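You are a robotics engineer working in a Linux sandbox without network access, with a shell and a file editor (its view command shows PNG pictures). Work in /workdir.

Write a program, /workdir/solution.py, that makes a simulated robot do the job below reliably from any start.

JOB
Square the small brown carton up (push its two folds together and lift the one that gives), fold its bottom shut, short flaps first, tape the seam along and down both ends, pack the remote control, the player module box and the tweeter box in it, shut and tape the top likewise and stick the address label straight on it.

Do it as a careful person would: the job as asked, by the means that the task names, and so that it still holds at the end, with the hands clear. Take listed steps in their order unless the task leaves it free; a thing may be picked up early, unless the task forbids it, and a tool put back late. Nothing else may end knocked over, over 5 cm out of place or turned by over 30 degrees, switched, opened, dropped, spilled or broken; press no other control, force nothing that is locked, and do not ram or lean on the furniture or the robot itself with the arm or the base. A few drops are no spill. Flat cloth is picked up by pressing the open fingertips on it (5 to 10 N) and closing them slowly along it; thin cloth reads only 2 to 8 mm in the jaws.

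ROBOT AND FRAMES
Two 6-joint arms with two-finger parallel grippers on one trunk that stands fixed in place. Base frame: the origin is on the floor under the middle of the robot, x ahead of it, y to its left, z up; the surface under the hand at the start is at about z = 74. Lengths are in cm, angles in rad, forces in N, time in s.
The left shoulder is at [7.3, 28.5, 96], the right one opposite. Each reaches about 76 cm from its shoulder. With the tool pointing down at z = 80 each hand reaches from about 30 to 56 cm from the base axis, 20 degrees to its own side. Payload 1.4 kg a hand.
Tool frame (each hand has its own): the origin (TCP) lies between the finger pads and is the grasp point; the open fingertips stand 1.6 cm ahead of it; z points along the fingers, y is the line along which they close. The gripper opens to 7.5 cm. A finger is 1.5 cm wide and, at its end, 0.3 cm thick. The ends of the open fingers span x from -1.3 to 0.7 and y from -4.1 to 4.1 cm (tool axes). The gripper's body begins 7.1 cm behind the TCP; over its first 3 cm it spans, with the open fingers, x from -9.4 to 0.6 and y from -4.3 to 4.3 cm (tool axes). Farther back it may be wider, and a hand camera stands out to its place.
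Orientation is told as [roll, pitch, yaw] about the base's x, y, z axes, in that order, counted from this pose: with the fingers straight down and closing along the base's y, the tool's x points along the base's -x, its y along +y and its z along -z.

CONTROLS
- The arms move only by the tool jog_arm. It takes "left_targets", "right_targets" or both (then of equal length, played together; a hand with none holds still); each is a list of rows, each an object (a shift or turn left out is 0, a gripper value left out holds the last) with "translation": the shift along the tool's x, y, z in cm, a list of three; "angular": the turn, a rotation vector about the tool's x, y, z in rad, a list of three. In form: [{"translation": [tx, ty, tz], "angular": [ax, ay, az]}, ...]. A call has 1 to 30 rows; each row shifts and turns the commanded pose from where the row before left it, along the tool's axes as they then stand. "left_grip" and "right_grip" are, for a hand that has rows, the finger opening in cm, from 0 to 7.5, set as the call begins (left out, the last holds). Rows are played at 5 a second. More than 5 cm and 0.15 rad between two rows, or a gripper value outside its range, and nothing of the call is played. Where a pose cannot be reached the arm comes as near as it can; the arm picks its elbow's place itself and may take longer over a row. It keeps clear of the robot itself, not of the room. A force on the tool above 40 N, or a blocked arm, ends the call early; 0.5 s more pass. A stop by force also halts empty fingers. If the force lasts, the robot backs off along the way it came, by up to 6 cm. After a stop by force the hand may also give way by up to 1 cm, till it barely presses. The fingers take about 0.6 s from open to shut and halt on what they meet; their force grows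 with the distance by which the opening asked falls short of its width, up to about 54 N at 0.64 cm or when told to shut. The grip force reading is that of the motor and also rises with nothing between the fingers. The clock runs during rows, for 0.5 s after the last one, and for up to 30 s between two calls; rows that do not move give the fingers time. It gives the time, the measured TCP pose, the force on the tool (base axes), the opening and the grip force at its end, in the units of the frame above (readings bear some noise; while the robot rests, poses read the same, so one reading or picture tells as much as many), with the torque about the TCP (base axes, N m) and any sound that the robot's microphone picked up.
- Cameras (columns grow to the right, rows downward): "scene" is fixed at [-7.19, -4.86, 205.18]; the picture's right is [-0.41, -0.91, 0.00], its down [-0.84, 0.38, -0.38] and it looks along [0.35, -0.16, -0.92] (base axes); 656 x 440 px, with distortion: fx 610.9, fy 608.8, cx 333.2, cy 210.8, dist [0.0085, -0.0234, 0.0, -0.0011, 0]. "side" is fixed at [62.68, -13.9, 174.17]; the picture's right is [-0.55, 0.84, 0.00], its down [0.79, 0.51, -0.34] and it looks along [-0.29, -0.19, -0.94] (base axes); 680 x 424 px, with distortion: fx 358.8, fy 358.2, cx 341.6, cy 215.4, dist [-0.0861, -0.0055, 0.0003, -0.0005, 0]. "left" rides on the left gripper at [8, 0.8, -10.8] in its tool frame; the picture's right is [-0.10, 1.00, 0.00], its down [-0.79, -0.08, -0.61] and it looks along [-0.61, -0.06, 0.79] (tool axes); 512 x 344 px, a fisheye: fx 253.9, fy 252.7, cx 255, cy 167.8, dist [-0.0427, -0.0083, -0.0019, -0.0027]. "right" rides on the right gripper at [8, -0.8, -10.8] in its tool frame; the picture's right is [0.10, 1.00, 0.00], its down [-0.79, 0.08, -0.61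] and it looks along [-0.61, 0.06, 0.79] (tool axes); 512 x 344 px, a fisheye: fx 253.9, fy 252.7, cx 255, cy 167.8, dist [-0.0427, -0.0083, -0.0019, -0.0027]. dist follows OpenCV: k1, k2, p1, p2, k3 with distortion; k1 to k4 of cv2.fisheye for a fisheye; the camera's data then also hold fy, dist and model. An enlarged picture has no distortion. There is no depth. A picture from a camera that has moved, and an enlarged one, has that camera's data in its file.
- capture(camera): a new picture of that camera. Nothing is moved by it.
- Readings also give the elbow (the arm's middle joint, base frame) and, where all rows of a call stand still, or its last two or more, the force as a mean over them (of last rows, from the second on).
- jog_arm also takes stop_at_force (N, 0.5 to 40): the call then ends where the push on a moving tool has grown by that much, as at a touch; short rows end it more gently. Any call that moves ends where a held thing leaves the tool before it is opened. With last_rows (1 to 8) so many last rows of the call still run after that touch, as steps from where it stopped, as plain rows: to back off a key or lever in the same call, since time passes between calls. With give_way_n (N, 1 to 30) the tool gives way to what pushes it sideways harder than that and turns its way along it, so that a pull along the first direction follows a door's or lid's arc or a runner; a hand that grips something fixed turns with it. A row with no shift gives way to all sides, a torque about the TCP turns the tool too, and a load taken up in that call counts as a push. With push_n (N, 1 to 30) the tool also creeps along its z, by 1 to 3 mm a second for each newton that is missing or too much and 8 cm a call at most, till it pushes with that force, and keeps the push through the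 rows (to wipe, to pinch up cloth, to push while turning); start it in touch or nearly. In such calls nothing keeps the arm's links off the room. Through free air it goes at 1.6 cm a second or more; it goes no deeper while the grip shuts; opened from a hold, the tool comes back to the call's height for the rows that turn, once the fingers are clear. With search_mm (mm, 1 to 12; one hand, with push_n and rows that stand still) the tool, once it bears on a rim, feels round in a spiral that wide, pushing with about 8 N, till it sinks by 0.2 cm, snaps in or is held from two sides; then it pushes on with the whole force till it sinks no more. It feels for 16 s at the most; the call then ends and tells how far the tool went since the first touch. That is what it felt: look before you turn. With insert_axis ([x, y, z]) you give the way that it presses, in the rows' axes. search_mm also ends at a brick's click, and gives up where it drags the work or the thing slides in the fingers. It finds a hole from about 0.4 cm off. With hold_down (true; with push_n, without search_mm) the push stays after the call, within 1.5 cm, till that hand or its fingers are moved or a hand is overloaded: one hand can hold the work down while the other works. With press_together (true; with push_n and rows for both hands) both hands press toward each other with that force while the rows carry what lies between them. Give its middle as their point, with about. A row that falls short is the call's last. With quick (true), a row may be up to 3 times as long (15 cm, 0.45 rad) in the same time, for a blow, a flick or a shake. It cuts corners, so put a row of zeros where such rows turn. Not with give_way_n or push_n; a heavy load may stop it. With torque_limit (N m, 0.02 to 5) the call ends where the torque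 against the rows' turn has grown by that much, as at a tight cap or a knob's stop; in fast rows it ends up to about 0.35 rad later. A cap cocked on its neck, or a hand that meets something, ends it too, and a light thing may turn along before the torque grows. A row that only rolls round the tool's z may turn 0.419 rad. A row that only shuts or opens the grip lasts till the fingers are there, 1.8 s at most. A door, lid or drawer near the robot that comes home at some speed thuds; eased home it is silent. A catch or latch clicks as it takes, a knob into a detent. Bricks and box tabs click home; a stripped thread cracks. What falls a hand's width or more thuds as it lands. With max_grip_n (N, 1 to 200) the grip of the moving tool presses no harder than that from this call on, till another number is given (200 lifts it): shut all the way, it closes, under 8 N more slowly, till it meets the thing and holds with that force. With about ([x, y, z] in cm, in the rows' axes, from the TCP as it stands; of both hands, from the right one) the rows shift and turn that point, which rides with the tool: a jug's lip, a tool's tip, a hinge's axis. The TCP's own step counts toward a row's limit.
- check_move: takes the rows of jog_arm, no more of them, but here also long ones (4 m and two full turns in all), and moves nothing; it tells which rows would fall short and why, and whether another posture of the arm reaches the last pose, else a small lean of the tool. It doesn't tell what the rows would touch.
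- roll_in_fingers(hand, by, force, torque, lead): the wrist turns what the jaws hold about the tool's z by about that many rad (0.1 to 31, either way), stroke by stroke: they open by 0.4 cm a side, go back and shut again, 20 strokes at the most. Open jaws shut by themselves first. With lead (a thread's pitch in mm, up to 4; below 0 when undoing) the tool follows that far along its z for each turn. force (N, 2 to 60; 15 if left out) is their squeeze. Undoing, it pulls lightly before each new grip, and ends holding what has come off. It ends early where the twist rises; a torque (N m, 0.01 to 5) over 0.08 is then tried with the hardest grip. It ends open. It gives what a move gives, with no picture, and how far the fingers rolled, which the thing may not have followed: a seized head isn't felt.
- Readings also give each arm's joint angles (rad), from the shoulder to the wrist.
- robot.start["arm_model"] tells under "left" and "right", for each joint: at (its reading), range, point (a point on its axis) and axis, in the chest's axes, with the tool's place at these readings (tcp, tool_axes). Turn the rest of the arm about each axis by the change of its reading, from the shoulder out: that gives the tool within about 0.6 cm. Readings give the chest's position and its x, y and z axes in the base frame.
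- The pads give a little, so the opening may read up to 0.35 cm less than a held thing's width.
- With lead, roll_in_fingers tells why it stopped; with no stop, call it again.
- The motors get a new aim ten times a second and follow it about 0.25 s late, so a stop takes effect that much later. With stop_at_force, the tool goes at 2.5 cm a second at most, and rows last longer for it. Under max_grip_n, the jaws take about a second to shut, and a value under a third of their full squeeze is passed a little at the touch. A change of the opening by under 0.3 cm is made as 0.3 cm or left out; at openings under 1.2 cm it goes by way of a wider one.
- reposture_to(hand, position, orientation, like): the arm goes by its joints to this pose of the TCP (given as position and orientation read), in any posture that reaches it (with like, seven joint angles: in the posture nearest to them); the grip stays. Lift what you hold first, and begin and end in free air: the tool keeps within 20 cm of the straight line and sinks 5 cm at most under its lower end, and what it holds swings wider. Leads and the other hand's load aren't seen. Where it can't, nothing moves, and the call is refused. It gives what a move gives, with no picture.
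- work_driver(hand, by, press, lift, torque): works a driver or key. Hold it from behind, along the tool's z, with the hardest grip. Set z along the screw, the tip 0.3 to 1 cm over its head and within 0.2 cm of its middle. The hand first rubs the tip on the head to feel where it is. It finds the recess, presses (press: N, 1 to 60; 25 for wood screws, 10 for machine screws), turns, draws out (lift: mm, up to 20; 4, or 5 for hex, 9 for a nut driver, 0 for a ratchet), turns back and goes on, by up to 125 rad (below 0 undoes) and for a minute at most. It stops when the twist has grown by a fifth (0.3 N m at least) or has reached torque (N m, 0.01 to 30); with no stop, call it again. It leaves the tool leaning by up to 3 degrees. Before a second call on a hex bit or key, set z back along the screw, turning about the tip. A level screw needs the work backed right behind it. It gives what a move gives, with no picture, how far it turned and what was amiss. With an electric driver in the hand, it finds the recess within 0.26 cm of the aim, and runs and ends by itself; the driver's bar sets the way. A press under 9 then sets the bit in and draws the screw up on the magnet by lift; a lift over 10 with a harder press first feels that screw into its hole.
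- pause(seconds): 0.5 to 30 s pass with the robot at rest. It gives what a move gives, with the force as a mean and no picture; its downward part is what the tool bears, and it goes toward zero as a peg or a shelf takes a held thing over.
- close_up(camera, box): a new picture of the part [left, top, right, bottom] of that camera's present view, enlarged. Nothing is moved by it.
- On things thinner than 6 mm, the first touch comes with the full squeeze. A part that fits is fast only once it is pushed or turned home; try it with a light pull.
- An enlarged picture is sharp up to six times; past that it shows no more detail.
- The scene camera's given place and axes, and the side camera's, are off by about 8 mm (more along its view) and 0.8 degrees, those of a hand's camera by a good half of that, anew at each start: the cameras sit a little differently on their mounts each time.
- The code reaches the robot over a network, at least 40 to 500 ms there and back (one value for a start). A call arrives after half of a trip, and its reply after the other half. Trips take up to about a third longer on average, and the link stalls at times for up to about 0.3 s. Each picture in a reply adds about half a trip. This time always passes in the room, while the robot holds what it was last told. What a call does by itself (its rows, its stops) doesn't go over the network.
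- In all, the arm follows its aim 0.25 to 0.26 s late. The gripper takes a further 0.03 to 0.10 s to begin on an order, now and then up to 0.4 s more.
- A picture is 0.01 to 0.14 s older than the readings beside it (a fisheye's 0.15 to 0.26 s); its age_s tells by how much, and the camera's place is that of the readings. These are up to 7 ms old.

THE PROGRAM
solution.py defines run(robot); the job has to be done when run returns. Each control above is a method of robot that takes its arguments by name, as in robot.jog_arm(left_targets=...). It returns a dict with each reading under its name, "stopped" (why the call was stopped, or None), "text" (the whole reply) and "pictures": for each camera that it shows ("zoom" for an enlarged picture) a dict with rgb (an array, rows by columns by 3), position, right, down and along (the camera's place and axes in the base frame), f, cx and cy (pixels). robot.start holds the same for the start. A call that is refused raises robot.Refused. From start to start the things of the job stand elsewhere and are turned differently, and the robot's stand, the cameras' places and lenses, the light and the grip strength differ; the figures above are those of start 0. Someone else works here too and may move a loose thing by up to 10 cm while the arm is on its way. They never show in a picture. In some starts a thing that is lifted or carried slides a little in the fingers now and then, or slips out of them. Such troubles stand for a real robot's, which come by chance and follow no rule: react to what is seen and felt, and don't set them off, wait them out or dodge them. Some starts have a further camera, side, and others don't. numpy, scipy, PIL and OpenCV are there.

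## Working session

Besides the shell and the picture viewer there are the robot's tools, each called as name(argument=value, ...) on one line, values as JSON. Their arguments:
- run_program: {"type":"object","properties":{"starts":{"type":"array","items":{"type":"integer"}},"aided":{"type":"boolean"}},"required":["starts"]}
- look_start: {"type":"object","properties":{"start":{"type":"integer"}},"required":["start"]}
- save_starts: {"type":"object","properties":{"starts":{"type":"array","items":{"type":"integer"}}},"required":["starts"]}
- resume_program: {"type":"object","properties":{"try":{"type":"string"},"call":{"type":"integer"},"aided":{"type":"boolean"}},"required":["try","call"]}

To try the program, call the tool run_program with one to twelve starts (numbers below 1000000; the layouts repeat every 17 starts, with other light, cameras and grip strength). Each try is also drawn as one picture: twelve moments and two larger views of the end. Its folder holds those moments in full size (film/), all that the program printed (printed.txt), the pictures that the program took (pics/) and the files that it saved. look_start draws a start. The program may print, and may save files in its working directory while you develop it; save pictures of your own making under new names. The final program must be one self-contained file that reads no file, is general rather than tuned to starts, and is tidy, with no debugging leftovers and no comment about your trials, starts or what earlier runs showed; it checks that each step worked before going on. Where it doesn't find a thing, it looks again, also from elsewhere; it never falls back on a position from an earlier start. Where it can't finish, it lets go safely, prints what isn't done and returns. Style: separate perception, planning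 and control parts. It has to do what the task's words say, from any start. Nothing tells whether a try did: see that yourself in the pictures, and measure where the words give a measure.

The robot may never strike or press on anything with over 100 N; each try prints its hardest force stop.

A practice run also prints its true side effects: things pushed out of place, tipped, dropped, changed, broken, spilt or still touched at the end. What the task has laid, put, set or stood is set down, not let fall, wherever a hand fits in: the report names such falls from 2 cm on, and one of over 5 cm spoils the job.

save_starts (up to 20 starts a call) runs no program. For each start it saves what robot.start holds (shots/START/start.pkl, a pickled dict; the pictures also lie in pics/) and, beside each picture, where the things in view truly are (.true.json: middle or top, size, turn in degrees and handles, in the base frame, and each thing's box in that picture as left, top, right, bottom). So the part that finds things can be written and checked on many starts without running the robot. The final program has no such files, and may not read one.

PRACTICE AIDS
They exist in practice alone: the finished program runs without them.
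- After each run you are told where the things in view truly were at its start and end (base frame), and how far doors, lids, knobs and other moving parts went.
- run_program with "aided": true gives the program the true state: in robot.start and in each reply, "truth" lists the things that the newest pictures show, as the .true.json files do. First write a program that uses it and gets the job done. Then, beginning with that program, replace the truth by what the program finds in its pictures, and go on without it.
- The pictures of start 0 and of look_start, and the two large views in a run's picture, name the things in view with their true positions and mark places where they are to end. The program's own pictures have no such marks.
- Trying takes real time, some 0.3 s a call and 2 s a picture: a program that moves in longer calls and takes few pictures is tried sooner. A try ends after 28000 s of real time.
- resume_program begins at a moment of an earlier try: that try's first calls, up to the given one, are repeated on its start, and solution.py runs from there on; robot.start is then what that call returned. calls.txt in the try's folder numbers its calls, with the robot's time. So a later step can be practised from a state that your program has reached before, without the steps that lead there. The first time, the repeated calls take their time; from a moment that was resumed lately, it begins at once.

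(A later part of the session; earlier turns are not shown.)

View /workdir/tmp/a.png

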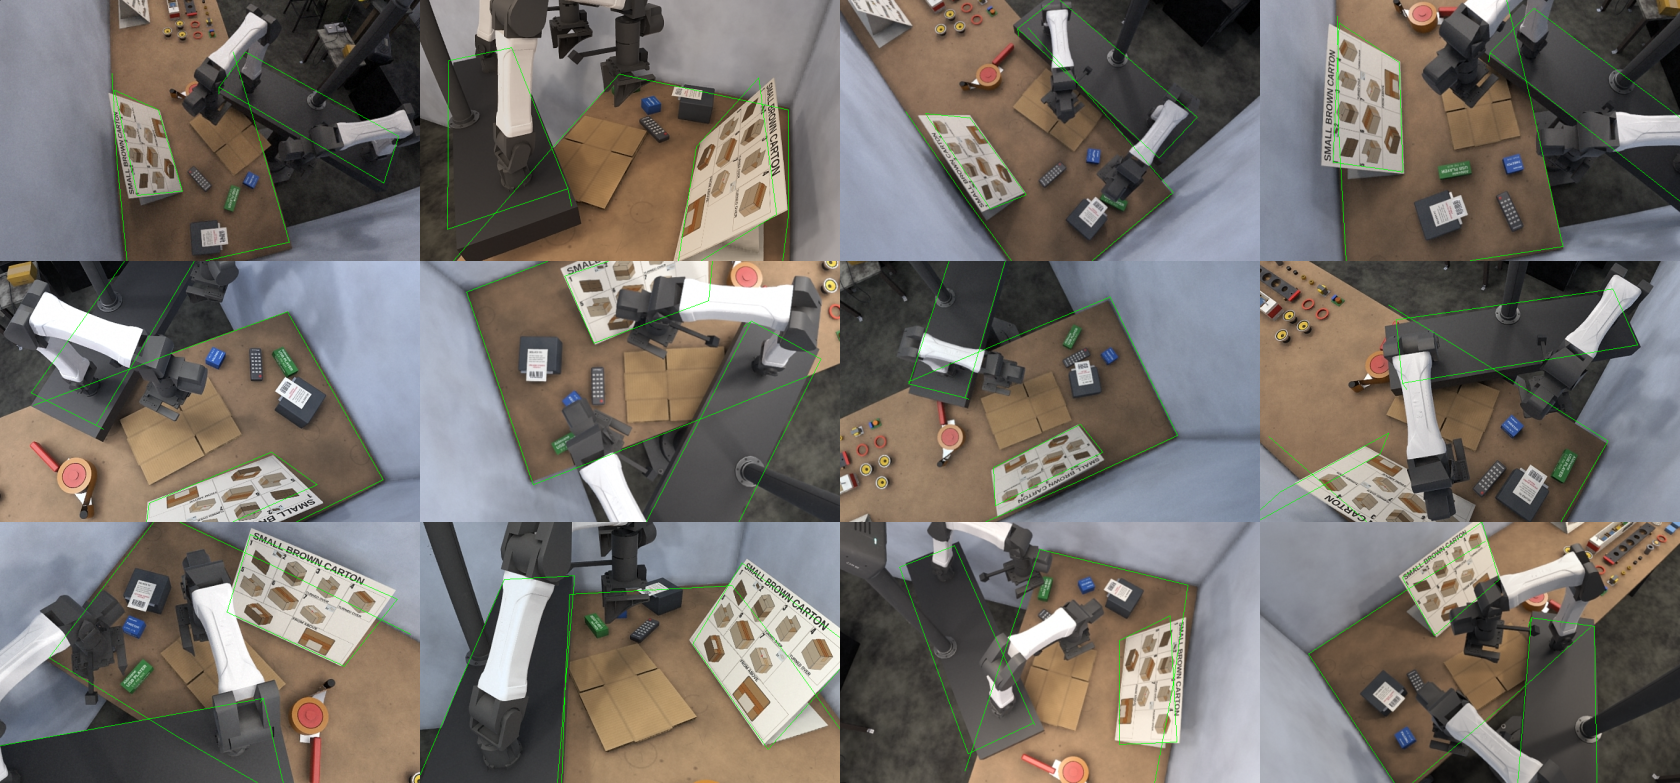

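```bash
cd /workdir; ls; ls src dev tmp | head -150
```

```text
dev
pics
runs
shots
solution.py
src
start0
tmp
dev:
arm.py
body.py
build.py
data.py
dcal.py
dry.py
geo.py
last.sh
pics.sh
sol.py
zooms.sh

src:
a_geometry.py
b_models.py
c1_pictures.py
c2_search.py
d_planning.py

tmp:
M.pkl
a.png
b.png
c1.py
c2.py
cal1.py
cal2.py
cg.py
col.py
defl.py
dry
f1.py
f2.py
kid.py
lay.py
lay2.py
layouts.pkl
maps.py
mont.py
obs.pkl
p1.py
p2.py
p3.py
p4.py
p5.py
p6.py
prof.py
rect.py
turn.py
```

```bash
cd /workdir; cat src/a_geometry.py src/b_models.py
```

```text
"""Square up, fold, tape, pack and label the small brown carton with two arms.

Lengths are in cm, angles in rad, forces in N. A pose is a 4x4 matrix, and most
functions take whole stacks of them. The parts of the program are

    geometry and models   shapes and sizes of the robot and of the things
    perception            finds the things in pictures and calibrates the arms
    planning              chooses places, hand postures and ways between them
    control               drives the soft arms along planned ways
    the job               the steps in their order, each with its check
"""
from dataclasses import dataclass, field, replace

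import cv2
import numpy as np
from scipy import ndimage
from scipy.spatial.transform import Rotation

# =============================================================================
# Geometry
# =============================================================================

X, Y, Z = np.eye(3)
QUARTER = np.pi / 2


def vec(x=0., y=0., z=0.):
    return np.stack(np.broadcast_arrays(x, y, z), -1).astype(float)


def norm(v):
    return np.sqrt(np.einsum('...i,...i', v, v))


def unit(v):
    return v / (norm(v)[..., None] + 1e-12)


def wrap(angle, period=2 * np.pi):
    return (angle + period / 2) % period - period / 2


def at(point):
    """The unturned pose at a point."""
    point = np.asarray(point, float)
    pose = np.zeros(point.shape[:-1] + (4, 4)) + np.eye(4)
    pose[..., :3, 3] = point
    return pose


def shift(x=0., y=0., z=0.):
    return at(vec(x, y, z))


def turn(axis, angle):
    """A rotation about one unit axis."""
    x, y, z = axis
    cross = np.array([[0, -z, y, 0], [z, 0, -x, 0], [-y, x, 0, 0], [0, 0, 0, 0]])
    angle = np.asarray(angle, float)[..., None, None]
    return np.eye(4) + np.sin(angle) * cross + (1 - np.cos(angle)) * (cross @ cross)


def twist(six):
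    """The pose for a shift followed by a rotation vector."""
    return at(six[:3]) @ turn(unit(six[3:]), norm(six[3:]))


def rotation_vector(pose):
    return Rotation.from_matrix(pose[..., :3, :3]).as_rotvec()


def origin(pose):
    return pose[..., :3, 3]


def heading(pose):
    return np.arctan2(pose[..., 1, 0], pose[..., 0, 0])


def rotate(pose, vector):
    return np.einsum('...ij,...j->...i', pose[..., :3, :3], vector)


def apply(pose, point):
    return rotate(pose, point) + origin(pose)


def inverse(pose):
    result = at(-np.einsum('...ji,...j->...i', pose[..., :3, :3], origin(pose)))
    result[..., :3, :3] = np.swapaxes(pose[..., :3, :3], -1, -2)
    return result


def attitude(pose):
    """The rotation of a pose alone."""
    return at(-origin(pose)) @ pose


def blend(first, last, share):
    """Poses on the straight way between two."""
    share = np.asarray(share, float)
    spin = rotation_vector(inverse(first) @ last)
    return at(share[..., None] * (origin(last) - origin(first))) @ first @ turn(unit(spin), share * norm(spin))


def distance(first, last):
    """How far apart and how much turned two poses are."""
    step = inverse(first) @ last
    return norm(origin(step)), np.arccos(np.clip(np.einsum('...ii', step) / 2 - 1, -1, 1))


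def grid(*ranges):
    """All combinations of the values, as one column for each range."""
    return [column.ravel() for column in np.meshgrid(*ranges, indexing='ij')]


def span(low, high, step):
    return np.linspace(low, high, int(round(abs(high - low) / step)) + 1)


class Boxes:
    """A set of cuboids, given by the poses of their middles and their sizes."""

    def __init__(self, poses=(), sizes=()):
        self.poses = np.reshape(poses, (-1, 4, 4))
        self.sizes = np.reshape(sizes, (-1, 3)).astype(float)

    def __add__(self, other):
        return Boxes(np.concatenate([self.poses, other.poses]), np.concatenate([self.sizes, other.sizes]))

    def gap(self, points):
        """The distance of points from the nearest box, negative inside it."""
        flat = np.ascontiguousarray(np.reshape(points, (-1, 3)).T, np.float32)
        nearest = np.full(flat.shape[1], 99, np.float32)
        for back, size in zip(np.float32(inverse(self.poses)), np.float32(self.sizes)):
            beyond = np.abs(back[:3, :3] @ flat + back[:3, 3:]) - size[:, None] / 2
            gap = np.sqrt((np.maximum(beyond, 0) ** 2).sum(0)) + np.minimum(beyond.max(0), 0)
            nearest = np.minimum(nearest, gap)
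        return nearest.reshape(np.shape(points)[:-1])

    def hide(self, eye, points):
        """Which points lie behind a box, seen from the eye."""
        hidden = np.zeros(len(points), bool)
        for back, size in zip(inverse(self.poses), self.sizes):
            start = apply(back, eye)
            way = back[:3, :3] @ (points - eye).T + 1e-9
            near, far = (-size / 2 - start)[:, None] / way, (size / 2 - start)[:, None] / way
            enter, leave = np.minimum(near, far).max(0), np.maximum(near, far).min(0)
            hidden |= (enter < leave) & (enter < 1) & (leave > 0)
        return hidden


# =============================================================================
# Model of the robot
# =============================================================================

LEFT, RIGHT = HANDS = 'left', 'right'
SIDE = {LEFT: -1, RIGHT: 1}
OTHER = {LEFT: RIGHT, RIGHT: LEFT}
SHOULDER = {LEFT: vec(6, 30, 96), RIGHT: vec(6, -30, 96)}
TABLE_Z = 74.

# The joints: swing, shoulder, elbow, wrist pitch, wrist yaw, roll.
JOINT_LOW = np.array([-2.583, -1.536, .035, -1.536, -1.536, -2.059])
JOINT_HIGH = np.array([2.583, 2.059, 3.054, 1.536, 1.536, 2.059])
JOINT_AXES = np.array([Z, Y, Y, Y, X, Z])
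JOINT_STIFFNESS = np.array([8000., 8000, 8000, 1000, 1000, 1000])
LINKS = at([[0, 0, 0], [2, 0, 0], [0, 0, 26.4], [-6, 0, 24.5], [0, 0, 7.4], [0, 0, 3.55], [4.4, 0, 13.08]])

TIP = vec(-.3, 0, 1.6)
TIP_HALF = vec(.8, .3, 0)

# Balls (x, y, z, radius) that cover the arm, each in the frame of its link.
FINGER_BALLS = np.array([[-.3, .2, 1.1, .6], [-.8, .4, -.5, 1], [-.3, .6, -2.4, 1], [-2.6, .6, -2.3, 1.1],
                         [-.5, 1.2, -4.9, 1.3], [-3, 1.2, -4.7, 1.4], [-5.6, 1.2, -5.4, 1.4], [-8.1, 1.2, -6.3, 1.3]])
GRIPPER_BALLS = np.array([[x, y, -8, 1.7] for x in (-7.7, -4.4, -1) for y in (-2.9, 0, 2.9)]
                         + [[-4.4, 0, -11.8, 3.2], [-7.8, 0, -11, 1.9], [-4.4, 0, -16.6, 3.5],
                            [2, 0, -12.4, .9], [5, 0, -12.4, .9], [8.4, 0, -12, 1.9]])
LINK_BALLS = {4: np.array([[-4.5, 0, 0, 3.4]]),
              3: np.array([[0, 0, 0, 4.6]]),
              2: np.array([[-6, 0, z, 3.7] for z in (18, 13, 8, 3)] + [[0, 0, 0, 4.8]]),
              1: np.array([[0, 0, z, 4.] for z in (19, 13, 7)])}
HAND_BALLS = 2 * len(FINGER_BALLS) + len(GRIPPER_BALLS) + 2

TRUNK = Boxes(at([[4, 0, 85], [6, 30, 94], [6, -30, 94], [-7, 0, 125]]),
              [[24, 80, 6], [10, 9, 12], [10, 9, 12], [10, 12, 80]])
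TABLE = Boxes(shift(40, 0, TABLE_Z - 10), [300, 300, 20])


def link_poses(hand, joints):
    """The poses of the six links and of the tool."""
    poses = [at(SHOULDER[hand])]
    for index, axis in enumerate(JOINT_AXES):
        poses.append(poses[-1] @ LINKS[index] @ turn(axis, joints[..., index]))
    return poses[1:] + [poses[-1] @ LINKS[6]]


def tool_pose(hand, joints):
    return link_poses(hand, joints)[6]


def solve_joints(hand, pose):
    """The joint angles for a tool pose, and the least room to a limit (negative: out of reach)."""
    upper, fore, crook = 26.4, np.hypot(6, 24.5), np.arctan2(6, 24.5)
    wrist = apply(pose, vec(-4.4, 0, -16.63)) - SHOULDER[hand]
    swing = np.arctan2(wrist[..., 1], wrist[..., 0])
    axes = turn(Z, -swing) @ pose
    pitch = wrap(np.arctan2(axes[..., 0, 2], axes[..., 2, 2]) - 2.35) + 2.35
    out = norm(wrist[..., :2]) - 2 - 7.4 * np.sin(pitch)
    rise = wrist[..., 2] - 7.4 * np.cos(pitch)
    length = np.hypot(out, rise)
    bend = np.arccos(np.clip((length ** 2 - upper ** 2 - fore ** 2) / (2 * upper * fore), -1, 1))
    shoulder = np.arctan2(out, rise) - np.arctan2(fore * np.sin(bend), upper + fore * np.cos(bend))
    joints = np.stack([swing, shoulder, bend + crook, pitch - shoulder - bend - crook,
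                       -np.arcsin(np.clip(axes[..., 1, 2], -1, 1)), np.arctan2(axes[..., 1, 0], axes[..., 1, 1])], -1)
    room = np.minimum(joints - JOINT_LOW, JOINT_HIGH - joints).min(-1)
    return joints, np.minimum(room, np.minimum(upper + fore - length, norm(wrist[..., :2]) - 6) / 10)


def deflection(hand, joints, wrench):
    """How far the joints give when the tool exerts a force and a torque (N cm) at the TCP."""
    poses = link_poses(hand, joints)
    force, torque = wrench[..., :3], wrench[..., 3:]
    loads = [(rotate(pose, axis) * (np.cross(origin(poses[6]) - origin(pose), force) + torque)).sum(-1)
             for pose, axis in zip(poses, JOINT_AXES)]
    return np.stack(loads, -1) / JOINT_STIFFNESS


def place_balls(pose, balls):
    centres = balls[..., :3] @ np.swapaxes(pose[..., :3, :3], -1, -2) + origin(pose)[..., None, :]
    return np.concatenate([centres, np.broadcast_to(balls[..., 3:], centres.shape[:-1] + (1,))], -1)


def arm_balls(hand, joints, opening, load=None):
    """Balls that cover an arm, from the fingertips to the upper arm, and then those of its load."""
    poses = link_poses(hand, joints)
    finger = FINGER_BALLS + [0, opening / 2, 0, 0]
    fingers = np.stack([finger, finger * [1, -1, 1, 1]], 1).reshape(-1, 4)
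    parts = [(6, fingers), (6, GRIPPER_BALLS), *LINK_BALLS.items()] + ([] if load is None else [(6, load)])
    return np.concatenate([place_balls(poses[link], balls) for link, balls in parts], -2)


def ball_gaps(some, others):
    """For each of some balls, the distance to the nearest of the others."""
    a, b = np.float32(some[..., :3] - vec(30, 0, 90)), np.float32(others[..., :3] - vec(30, 0, 90))
    square = (a * a).sum(-1)[..., None] + (b * b).sum(-1)[..., None, :] - 2 * a @ np.swapaxes(b, -1, -2)
    return (np.sqrt(np.abs(square)) - np.float32(others[..., None, :, 3])).min(-1) - some[..., 3]


def posture(yaw=0., tilt=0., lean=0.):
    """Fingers down with the gripper's body toward yaw, then tilted that way and leant to its left."""
    return turn(Z, yaw) @ turn(Y, -np.asarray(tilt)) @ turn(X, lean) @ turn(Y, np.pi)


def tip_at(point, postures, tool_point=TIP):
    """Tool poses that put a point of the tool on a point."""
    return at(point) @ postures @ at(-tool_point)


def touch(point, normal, postures):
    """Tool poses in which the shut fingertips just touch a surface with this outward normal."""
    lead = np.abs(rotate(inverse(postures), normal)) @ TIP_HALF
    return tip_at(point + lead[..., None] * normal, postures)


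# =============================================================================
# Models of the things
# =============================================================================

LENGTH, WIDTH, FLAP, CARD = 20., 14., 7., .36
LONG_HINGE, SHORT_HINGE = 4.82, 4.44
LID = LONG_HINGE + CARD / 2
NEAR, RIGHT_END, FAR, LEFT_END = range(4)
END = {LEFT: LEFT_END, RIGHT: RIGHT_END}
FLAT = .035


@dataclass(frozen=True)
class Carton:
    """A tube of four walls with four flaps at either mouth.

    Its x runs to the right end wall. Upright, its first four flaps are the upper
    ones; lying, they are the near ones. A flap's angle is 0 in line with its wall.
    """
    x: float
    y: float
    yaw: float
    upright: bool = False
    shear: float = QUARTER
    flaps: tuple = (0.,) * 8

    @property
    def height(self):
        """The height of the tube's middle above the table."""
        if self.upright:
            return max(LID, LONG_HINGE + FLAP * np.cos(min(self.flaps[4::2])))
        return CARD + WIDTH / 2 * np.sin(self.shear)

    @property
    def foot(self):
        return shift(self.x, self.y, TABLE_Z) @ turn(Z, self.yaw)

    @property
    def middle(self):
        return self.foot @ shift(z=self.height)

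    @property
    def top(self):
        return self.middle @ shift(z=LID)

    def walls(self):
        """The middles of the walls: x along the wall, y inward, z toward the first mouth."""
        along, across = X * LENGTH / 2, rotate(turn(Z, self.shear), X * WIDTH / 2)
        tube = self.middle @ turn(X, 0 if self.upright else QUARTER)
        return (tube @ at([-across, along, across, -along]) @ turn(Z, [0, self.shear, np.pi, np.pi + self.shear])
                @ shift(y=-CARD / 2))

    def hinges(self):
        """The middles of the eight hinges: y inward, z along the unfolded flap."""
        walls, up = self.walls(), shift(z=[LONG_HINGE, SHORT_HINGE] * 2)
        return np.concatenate([walls @ up, walls @ turn(Y, np.pi) @ up])

    def boxes(self):
        flaps = self.hinges() @ turn(X, -np.array(self.flaps)) @ shift(z=FLAP / 2)
        return Boxes(np.concatenate([self.walls(), flaps]),
                     [[LENGTH, CARD, 2 * LONG_HINGE], [WIDTH, CARD, 2 * SHORT_HINGE]] * 2
                     + [[LENGTH - .3, CARD, FLAP], [WIDTH - .5, CARD, FLAP]] * 4)

    def folded(self, angles):
        """The same carton with some flaps at other angles."""
        return replace(self, flaps=tuple(angles.get(index, angle) for index, angle in enumerate(self.flaps)))


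# The tape gun's x runs from its handle to its roller, its z out of the red hub.
GUN_Z = TABLE_Z + 2.9
ROLLER, ROLLER_RADIUS = vec(14.15, -5.05), 1.2
HUB, HUB_RADIUS, ROLL_RADIUS = vec(3.65, .9, 2.6), 3.7, 5.35
HANDLE_Y, HANDLE_WIDTH = -1.65, 2.2
GUN_WEIGHT, GUN_BALANCE = 4.3, vec(1.5, -.3)
GUN_BALLS = np.array([[*ROLLER[:2], z, 1.3] for z in (-1.8, 0, 1.8)] + [[11, -2.8, 0, 2.]]
                     + [[HUB[0] + 2.7 * np.cos(a), HUB[1] + 2.7 * np.sin(a), 0, 3.] for a in np.arange(8) * np.pi / 4]
                     + [[x, HANDLE_Y, 0, 1.7] for x in (-14, -11.5, -9, -6.5, -4)])

# The things to pack: their sizes, with the jaws closing along y, and their colours.
GOODS = {'remote control': (vec(12.5, 4.2, 1.9), 'grey'),
         'player module box': (vec(10.5, 4.2, 2.8), 'green'),
         'tweeter box': (vec(5.6, 5.2, 3.6), 'blue')}

# The label's x runs from its free end onto the feeder.
LABEL, LABEL_Z = vec(10, 6.2, .04), 7.5
FEEDER, FEEDER_AHEAD = vec(11.8, 12, 7.45), 3.25

# The leaflet leans back, toward its y, from its lower edge.
LEAFLET, LEAFLET_LEAN = vec(42, .4, 29), .43


def standing(foot, size):
    """A box that stands on a pose."""
    return Boxes(foot @ shift(z=size[2] / 2), size)


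def on_table(x, y, yaw):
    return shift(x, y, TABLE_Z) @ turn(Z, yaw)
```

```bash
cd /workdir; cat src/c1_pictures.py src/c2_search.py src/d_planning.py; cat dev/build.py; cat dev/data.py
```

```text
# =============================================================================
# Perception: cameras and their calibration
# =============================================================================

class Calibration:
    """What has been learnt of the errors of the joint readings and of the cameras' places.

    For an arm these are six joint offsets, the sag of shoulder and elbow, and the
    shift and turn of its camera; for a fixed camera, its shift and turn.
    """
    ARM_DOUBT = [.008, .008, .008, .045, .045, .06, .008, .008, .35, .35, .35, .007, .007, .007]
    CAMERA_DOUBT = [.8, .8, 1.1, .012, .012, .012]
    DOUBT = np.array(2 * ARM_DOUBT + 2 * CAMERA_DOUBT)
    PART = {LEFT: slice(0, 14), RIGHT: slice(14, 28), 'scene': slice(28, 34), 'side': slice(34, 40)}
    LENS = vec(8, 0, -10.8)

    def __init__(self, errors=None):
        self.errors = np.zeros(len(self.DOUBT)) if errors is None else errors
        self.certainty = np.diag(self.DOUBT ** -2)
        self.table_colours = {}

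    def offsets(self, hand, joints):
        """The true joint angles less the read ones."""
        errors = self.errors[self.PART[hand]]
        upper, fore = np.sin(joints[1]), np.sin(joints[1] + joints[2] - .24)
        return errors[:6] + [0, errors[6] * (upper + fore - 1.3), errors[7] * (fore - .9), 0, 0, 0]

    def true_joints(self, hand, joints):
        return joints + self.offsets(hand, joints)

    def camera_pose(self, picture):
        errors = self.errors[self.PART[picture.camera]]
        if picture.camera not in HANDS:
            return at(origin(picture.given)) @ twist(errors) @ attitude(picture.given)
        hand = picture.camera
        tool = tool_pose(hand, self.true_joints(hand, picture.joints[hand]))
        return tool @ at(self.LENS) @ twist(errors[8:]) @ at(-self.LENS) @ picture.given


def read_pose(readings, hand):
    pose = at(readings[hand + '_position'])
    pose[:3, :3] = Rotation.from_euler('xyz', readings[hand + '_orientation']).as_matrix()
    return pose @ posture()


def log_colours(rgb):
    """The warmth, yellowness and lightness of each pixel, as logarithms."""
    red, green, blue = cv2.split(np.log(cv2.GaussianBlur(np.float32(rgb), (0, 0), .8) + 4))
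    return cv2.merge([red - blue, green - .7 * blue - .3 * red, (red + green + blue) / 3])


def table_colour(colours):
    """The table is the commonest brown, or the paler of two, since card is a step warmer and yellower."""
    counts = np.histogram2d(*colours[::3, :2].T, (span(.2, .8, .01), span(0, .25, .01)))[0]
    counts = ndimage.gaussian_filter(counts, (2.5, 1))
    warmth, yellowness = peak(counts[:-10, :-6] + .9 * counts[10:, 6:])
    alike = np.all(np.abs(colours[:, :2] - [.205 + warmth / 100, .005 + yellowness / 100]) < [.06, .025], 1)
    return np.median(colours[alike], 0) if alike.any() else np.float32([.43, .09, 4.6])


def peak(values):
    return np.unravel_index(np.argmax(values), values.shape)


# The least and the greatest warmth, yellowness and lightness, counted from the table's.
COLOURS = {'table': ((-.14, -.045, -1), (.1, .03, .7)),
           'card': ((-.03, .03, -1.3), (.26, .13, .8)),
           'brown': ((-.14, -.045, -1.3), (.26, .13, .8)),
           'tape': ((.24, .04, -1.3), (1.5, .5, 1)),
           'white': ((-.52, -.15, .3), (-.22, -.02, 2)),
           'dark': ((-.7, -.2, -2), (-.28, -.04, .1)),
           'grey': ((-.58, -.18, -1), (-.25, -.04, .45)),
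           'green': ((-.9, .08, -1.5), (-.15, .9, .8)),
           'blue': ((-2.5, -.7, -1.5), (-.85, -.15, .5)),
           'red': ((.03, -.7, -1.2), (1.8, -.14, .8))}


def likeness(colours, kind):
    """From 0 to 1: how well colours fit a kind."""
    low, high = np.float32(COLOURS[kind])
    return np.clip((np.minimum(colours - low, high - colours) / np.float32([.08, .03, .2])).min(-1) + .5, 0, 1)


class Picture:
    """A picture with its camera, and with the state that the arms were in."""

    def __init__(self, camera, data, readings, calibration, loads=None):
        self.camera = camera
        self.rgb = data['rgb']
        self.focal = np.array([data['f'], data.get('fy', data['f'])])
        self.centre = np.array([data['cx'], data['cy']])
        self.fisheye = data.get('model') == 'fisheye'
        self.distortion = np.array(data.get('dist', np.zeros(5)))
        self.joints = {hand: solve_joints(hand, read_pose(readings, hand))[0] for hand in HANDS}
        self.openings = {hand: readings[hand + '_grip_width'] for hand in HANDS}
        self.loads = dict(loads or {})
        self.given = at(data['position'])
        self.given[:3, :3] = Rotation.from_matrix(np.transpose([data['right'], data['down'], data['along']])).as_matrix()
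        if camera in HANDS:
            self.given = inverse(read_pose(readings, camera)) @ self.given
        self.valid = self._lit_area()
        self.place(calibration)
        self.colours = log_colours(self.rgb)
        if camera not in calibration.table_colours:
            calibration.table_colours[camera] = table_colour(self.colours[self.valid > 0])
        self.colours -= calibration.table_colours[camera]

    def place(self, calibration):
        self.pose = calibration.camera_pose(self)
        balls = []
        for hand in HANDS:
            joints = calibration.true_joints(hand, self.joints[hand])
            arm = arm_balls(hand, joints, self.openings[hand], self.loads.get(hand))
            balls.append(arm + [0, 0, 0, .3 if hand == self.camera else .9])
        balls = np.concatenate(balls)
        self.balls = balls[norm(balls[:, :3] - origin(self.pose)) > balls[:, 3] + 2]

    def _lit_area(self):
        """The pixels that are not in the black rim of a fisheye."""
        valid = np.zeros(self.rgb.shape[:2], np.uint8)
        lit = cv2.blur(self.rgb.max(2), (5, 5)) > (16 if self.fisheye else -1)
        if lit.any():
            cv2.fillConvexPoly(valid, cv2.convexHull(cv2.findNonZero(lit.astype(np.uint8))), 1)
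        return cv2.erode(valid, np.ones((11, 11)), borderValue=0)

    def project(self, points):
        x, y, z = np.moveaxis((points - origin(self.pose)) @ self.pose[:3, :3], -1, 0)
        k = self.distortion
        if self.fisheye:
            radius = np.sqrt(x * x + y * y) + 1e-9
            angle = np.arctan2(radius, z)
            square = np.minimum(angle * angle, 2)
            scale = angle * (1 + square * (k[0] + square * (k[1] + square * (k[2] + square * k[3])))) / radius
            plane = x * scale, y * scale
        else:
            x, y = x / np.maximum(z, 1e-3), y / np.maximum(z, 1e-3)
            square = np.minimum(x * x + y * y, 2.5)
            scale = 1 + square * (k[0] + square * (k[1] + square * k[4])) + np.clip(2 * (k[2] * y + k[3] * x), -.1, .1)
            plane = x * scale + k[3] * square, y * scale + k[2] * square
        return np.stack(plane, -1) * self.focal + self.centre

    def shows(self, points, obstacles=Boxes()):
        """Which points are in the picture and not hidden by the robot or the obstacles."""
        shown = pick(self.valid, self.project(points)) > 0
        eye, points = origin(self.pose), points[shown]
        centres, radii = np.float32(self.balls[:, :3] - eye), np.float32(self.balls[:, 3])
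        along = np.float32(unit(points - eye)) @ centres.T
        behind_arm = (along > np.sqrt(norm(centres) ** 2 - radii ** 2)) & (along < np.float32(norm(points - eye))[:, None])
        shown[shown] = ~behind_arm.any(1) & ~(obstacles + TRUNK).hide(eye, points)
        return shown


def pick(image, pixels):
    """The nearest pixels' values; outside the image, those of its border."""
    columns = np.clip(pixels[..., 0] + .5, 0, image.shape[1] - 1).astype(np.int32)
    return image[np.clip(pixels[..., 1] + .5, 0, image.shape[0] - 1).astype(np.int32), columns]


# =============================================================================
# Perception: searching the table for things by their colours and shapes
# =============================================================================

MAP_X, MAP_Y = span(-20, 100, 1), span(-100, 60, 1)
MAP = vec(MAP_X[:, None], MAP_Y, TABLE_Z)


class Overview:
    """Pictures merged into maps of 1 cm cells, as seen from straight above."""

    def __init__(self, pictures, obstacles=Boxes()):
        self.pictures, self.obstacles = pictures, obstacles
        self.layers = {}

    def layer(self, height):
        """Each picture's colours at a height above the table, and where it shows any."""
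        if height not in self.layers:
            points = MAP + height * Z
            self.layers[height] = (np.array([pick(p.colours, p.project(points)) for p in self.pictures]),
                                   np.array([p.shows(points, self.obstacles) for p in self.pictures]))
        return self.layers[height]

    def evidence(self, kind, height):
        """From -1 to 1: whether this colour is seen at this height; 0 where nothing is seen."""
        colours, shown = self.layer(height)
        return np.float32(((2 * likeness(colours, kind) - 1) * shown).sum(0) / (shown.sum(0) + .2))

    def match(self, pattern, yaws, allowed=True):
        """Where a pattern fits best, as x, y and yaw, and how well, from -1 to 1.

        A pattern is a list of patches: colour, height, points in the plane, weight.
        """
        maps = [self.evidence(kind, height) for kind, height, _, _ in pattern]
        reach = int(max(norm(points).max() for _, _, points, _ in pattern)) + 1
        scores = np.zeros((len(yaws),) + MAP.shape[:2], np.float32)
        for score, yaw in zip(scores, yaws):
            for evidence, (_, _, points, weight) in zip(maps, pattern):
                kernel = np.zeros((2 * reach + 1,) * 2, np.float32)
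                cells = np.rint(rotate(turn(Z, yaw), points)).astype(int) + reach
                np.add.at(kernel, (cells[:, 0], cells[:, 1]), weight / len(points))
                score += cv2.filter2D(evidence, -1, kernel, borderType=cv2.BORDER_CONSTANT)
        scores = np.where(allowed, scores / sum(abs(patch[3]) for patch in pattern), -1)
        turned, row, column = peak(scores)
        return np.array([MAP_X[row], MAP_Y[column], yaws[turned]]), scores.max()

    def table(self):
        """The table's near left corner, with x along its near edge, and its depth."""
        colours, shown = self.layer(0)
        brown = ndimage.binary_opening(((likeness(colours, 'brown') > .5) & shown).any(0), np.ones((3, 3)))
        votes = np.where(brown, 1., -.8 * shown.any(0)).ravel()
        best = -np.inf, None, None
        for yaw in np.radians(span(-165, -60, 1.5)):
            along, deep = np.rint(rotate(turn(Z, -yaw), MAP)).reshape(-1, 3).T[:2].astype(int) + 150
            cells = np.bincount(along * 300 + deep, votes, 300 * 300).reshape(300, 300)
            sums = cells[::-1].cumsum(0)[::-1].cumsum(1)
            gains = sums - np.minimum.accumulate(sums, 1)
            left, back = peak(gains)
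            if gains.max() > best[0]:
                front = np.argmin(sums[left, :back + 1])
                best = gains.max(), on_table(0, 0, yaw) @ shift(left - 150.5, front - 149.5), back - front
        return best[1:]


def patch(length, width, middle=vec()):
    """Points that fill a rectangle."""
    return vec(*grid(span(.25, length - .25, .5) - length / 2, span(.25, width - .25, .5) - width / 2)) + middle


def rim(length, width, middle=vec(), breadth=2.):
    """Points that surround a rectangle."""
    points = patch(length + 2 * breadth, width + 2 * breadth)
    return points[np.any(np.abs(points[:, :2]) > [length / 2 + .3, width / 2 + .3], 1)] + middle


def ring(inner, outer, middle):
    points = patch(2 * outer, 2 * outer)
    return points[(norm(points) > inner) & (norm(points) < outer)] + middle * [1, 1, 0]


def goods_pattern(name):
    (length, width, height), colour = GOODS[name]
    return [(colour, round(height), patch(length, width), 1), (colour, round(height), rim(length, width), -1)]


FLAT_PATTERN = [('card', 1, patch(34, 23.6), 1), ('card', 1, rim(34, 23.6, breadth=3), -.7)]
GUN_PATTERN = [('red', 5, ring(0, HUB_RADIUS, HUB), 1), ('red', 5, ring(4.3, 6.5, HUB), -.5),
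               ('red', 4, patch(13, HANDLE_WIDTH, vec(-8.7, HANDLE_Y)), 1),
               ('red', 4, rim(11, 4, vec(-10.5, HANDLE_Y)), -.5)]
LABEL_PATTERN = [('white', LABEL_Z, patch(*LABEL[:2]), 1), ('white', LABEL_Z, rim(*LABEL[:2]), -.5),
                 ('dark', LABEL_Z, np.concatenate([patch(10, 2, vec(3.5, 4.5)), patch(10, 2, vec(3.5, -4.5)),
                                                   patch(3, 7, vec(7))]), 1)]
LEAFLET_PATTERN = ([('white', z, patch(42, 1, vec(0, z * np.tan(LEAFLET_LEAN))), .5) for z in (1, 12, 24)]
                   + [('white', z, np.concatenate([patch(3, 1, vec(x, z * np.tan(LEAFLET_LEAN))) for x in (-23, 23)]), -.1)
                      for z in (1, 12, 24)]
                   + [('brown', 0, patch(42, 2, vec(0, -2)), .4)])


# =============================================================================
# Planning
# =============================================================================

CM_PER_RAD = 12.
AMPLE = 3.
# The nearer a part of the finger is to its tip, the closer it may come to things.
FINGER_SLACK = np.repeat([9, 3, 1.7, 1.7, .7, .7, .5, .3], 2)


@dataclass
class Ways:
    """Alternative ways for a hand to do something, each a series of tool poses."""
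    poses: np.ndarray
    opening: float = 0.
    liking: np.ndarray = 0.
    load: np.ndarray = None
    slack: np.ndarray = field(default_factory=lambda: FINGER_SLACK)

    def __post_init__(self):
        if isinstance(self.poses, list):
            self.poses = np.stack(np.broadcast_arrays(*self.poses), -3)
        self.poses = self.poses.reshape((-1,) + self.poses.shape[-3:])
        self.liking = np.broadcast_to(self.liking, len(self.poses))


def clearance(balls, obstacles, others=None, slack=FINGER_SLACK):
    """How far an arm stays from the table, the robot, the obstacles and other balls."""
    gaps = (obstacles + TRUNK + TABLE).gap(balls[..., :3]) - balls[..., 3]
    if others is not None:
        gaps = np.minimum(gaps, ball_gaps(balls, others))
    gaps[..., :len(slack)] += slack
    upper_arm = slice(HAND_BALLS + 5, HAND_BALLS + 8)
    gaps[..., upper_arm] += [0, 3, 9]
    own = ball_gaps(balls[..., :HAND_BALLS, :], balls[..., upper_arm, :]).min(-1)
    return np.minimum(gaps.min(-1), own + 1)


def rate(hand, ways, obstacles, others):
    """The ways within reach, best first: their numbers, their least room and the arm's balls."""
    joints, room = solve_joints(hand, ways.poses)
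    room = np.minimum(room.min(1) * CM_PER_RAD, AMPLE)
    numbers = np.argsort(-room - ways.liking)[:300]
    balls = arm_balls(hand, joints[numbers], ways.opening, ways.load)
    room = np.minimum(room[numbers], clearance(balls, obstacles, others, ways.slack).min(1))
    order = np.argsort(-room - ways.liking[numbers])[:30]
    return numbers[order], room[order], balls[order]


def choose(ways, obstacles, others=None):
    """The number of the best way for each hand, and the least room that these leave."""
    rated = {hand: rate(hand, options, obstacles, others) for hand, options in ways.items()}
    if len(rated) == 1:
        (hand, (numbers, room, _)), = rated.items()
        return {hand: numbers[0]}, room[0]
    (left, left_room, left_balls), (right, right_room, right_balls) = rated[LEFT], rated[RIGHT]
    gaps = ball_gaps(left_balls[:, None], right_balls[None])
    gaps[..., :len(FINGER_SLACK)] += np.minimum(FINGER_SLACK, 1.5)
    room = np.minimum(np.minimum(left_room[:, None], right_room), gaps.min((2, 3)) - .5)
    i, j = np.unravel_index(np.argmax(room + ways[LEFT].liking[left, None] + ways[RIGHT].liking[right]), room.shape)
    return {LEFT: left[i], RIGHT: right[j]}, room[i, j]
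import glob
def source(): return ''.join(open(f).read() for f in sorted(glob.glob('/workdir/src/*.py')))
if __name__=='__main__': open('/workdir/dev/sol.py','w').write(source())
import sys,pickle,json,glob,time,os; sys.path.insert(0,'/workdir/dev'); sys.dont_write_bytecode=True
from sol import *
np.set_printoptions(precision=2,suppress=True,linewidth=200)
D=np.radians
M=pickle.load(open('/workdir/tmp/M.pkl','rb'))
def tpose(t): return at(t['centre'])@turn(Z,D(t['yaw']))
def true_flat(n):
    t=M[n%17]['small brown carton inside']; p=apply(at(t['top'])@turn(Z,D(t['yaw'])),vec(7,4.2)); return Carton(p[0],p[1],D(t['yaw']),False,FLAT)
def start_pics(n,cal=None):
    s=pickle.load(open(f'/workdir/shots/{n}/start.pkl','rb')); cal=cal or Calibration()
    return [Picture(c,d,s,cal) for c,d in s['pictures'].items()]
def montage(ims,cols,w,out='/workdir/tmp/a.png'):
    h=int(w*ims[0].shape[0]/ims[0].shape[1]); ims=[cv2.resize(i if i.ndim==3 else cv2.merge([i]*3),(w,h),interpolation=cv2.INTER_AREA) for i in ims]; ims+=[ims[0]*0]*(-len(ims)%cols)
    cv2.imwrite(out,np.vstack([np.hstack(ims[i:i+cols]) for i in range(0,len(ims),cols)])[...,::-1])
def u8(a,lo,hi): return np.uint8(np.clip((np.nan_to_num(a,nan=lo)-lo)/(hi-lo),0,1)*255)
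```

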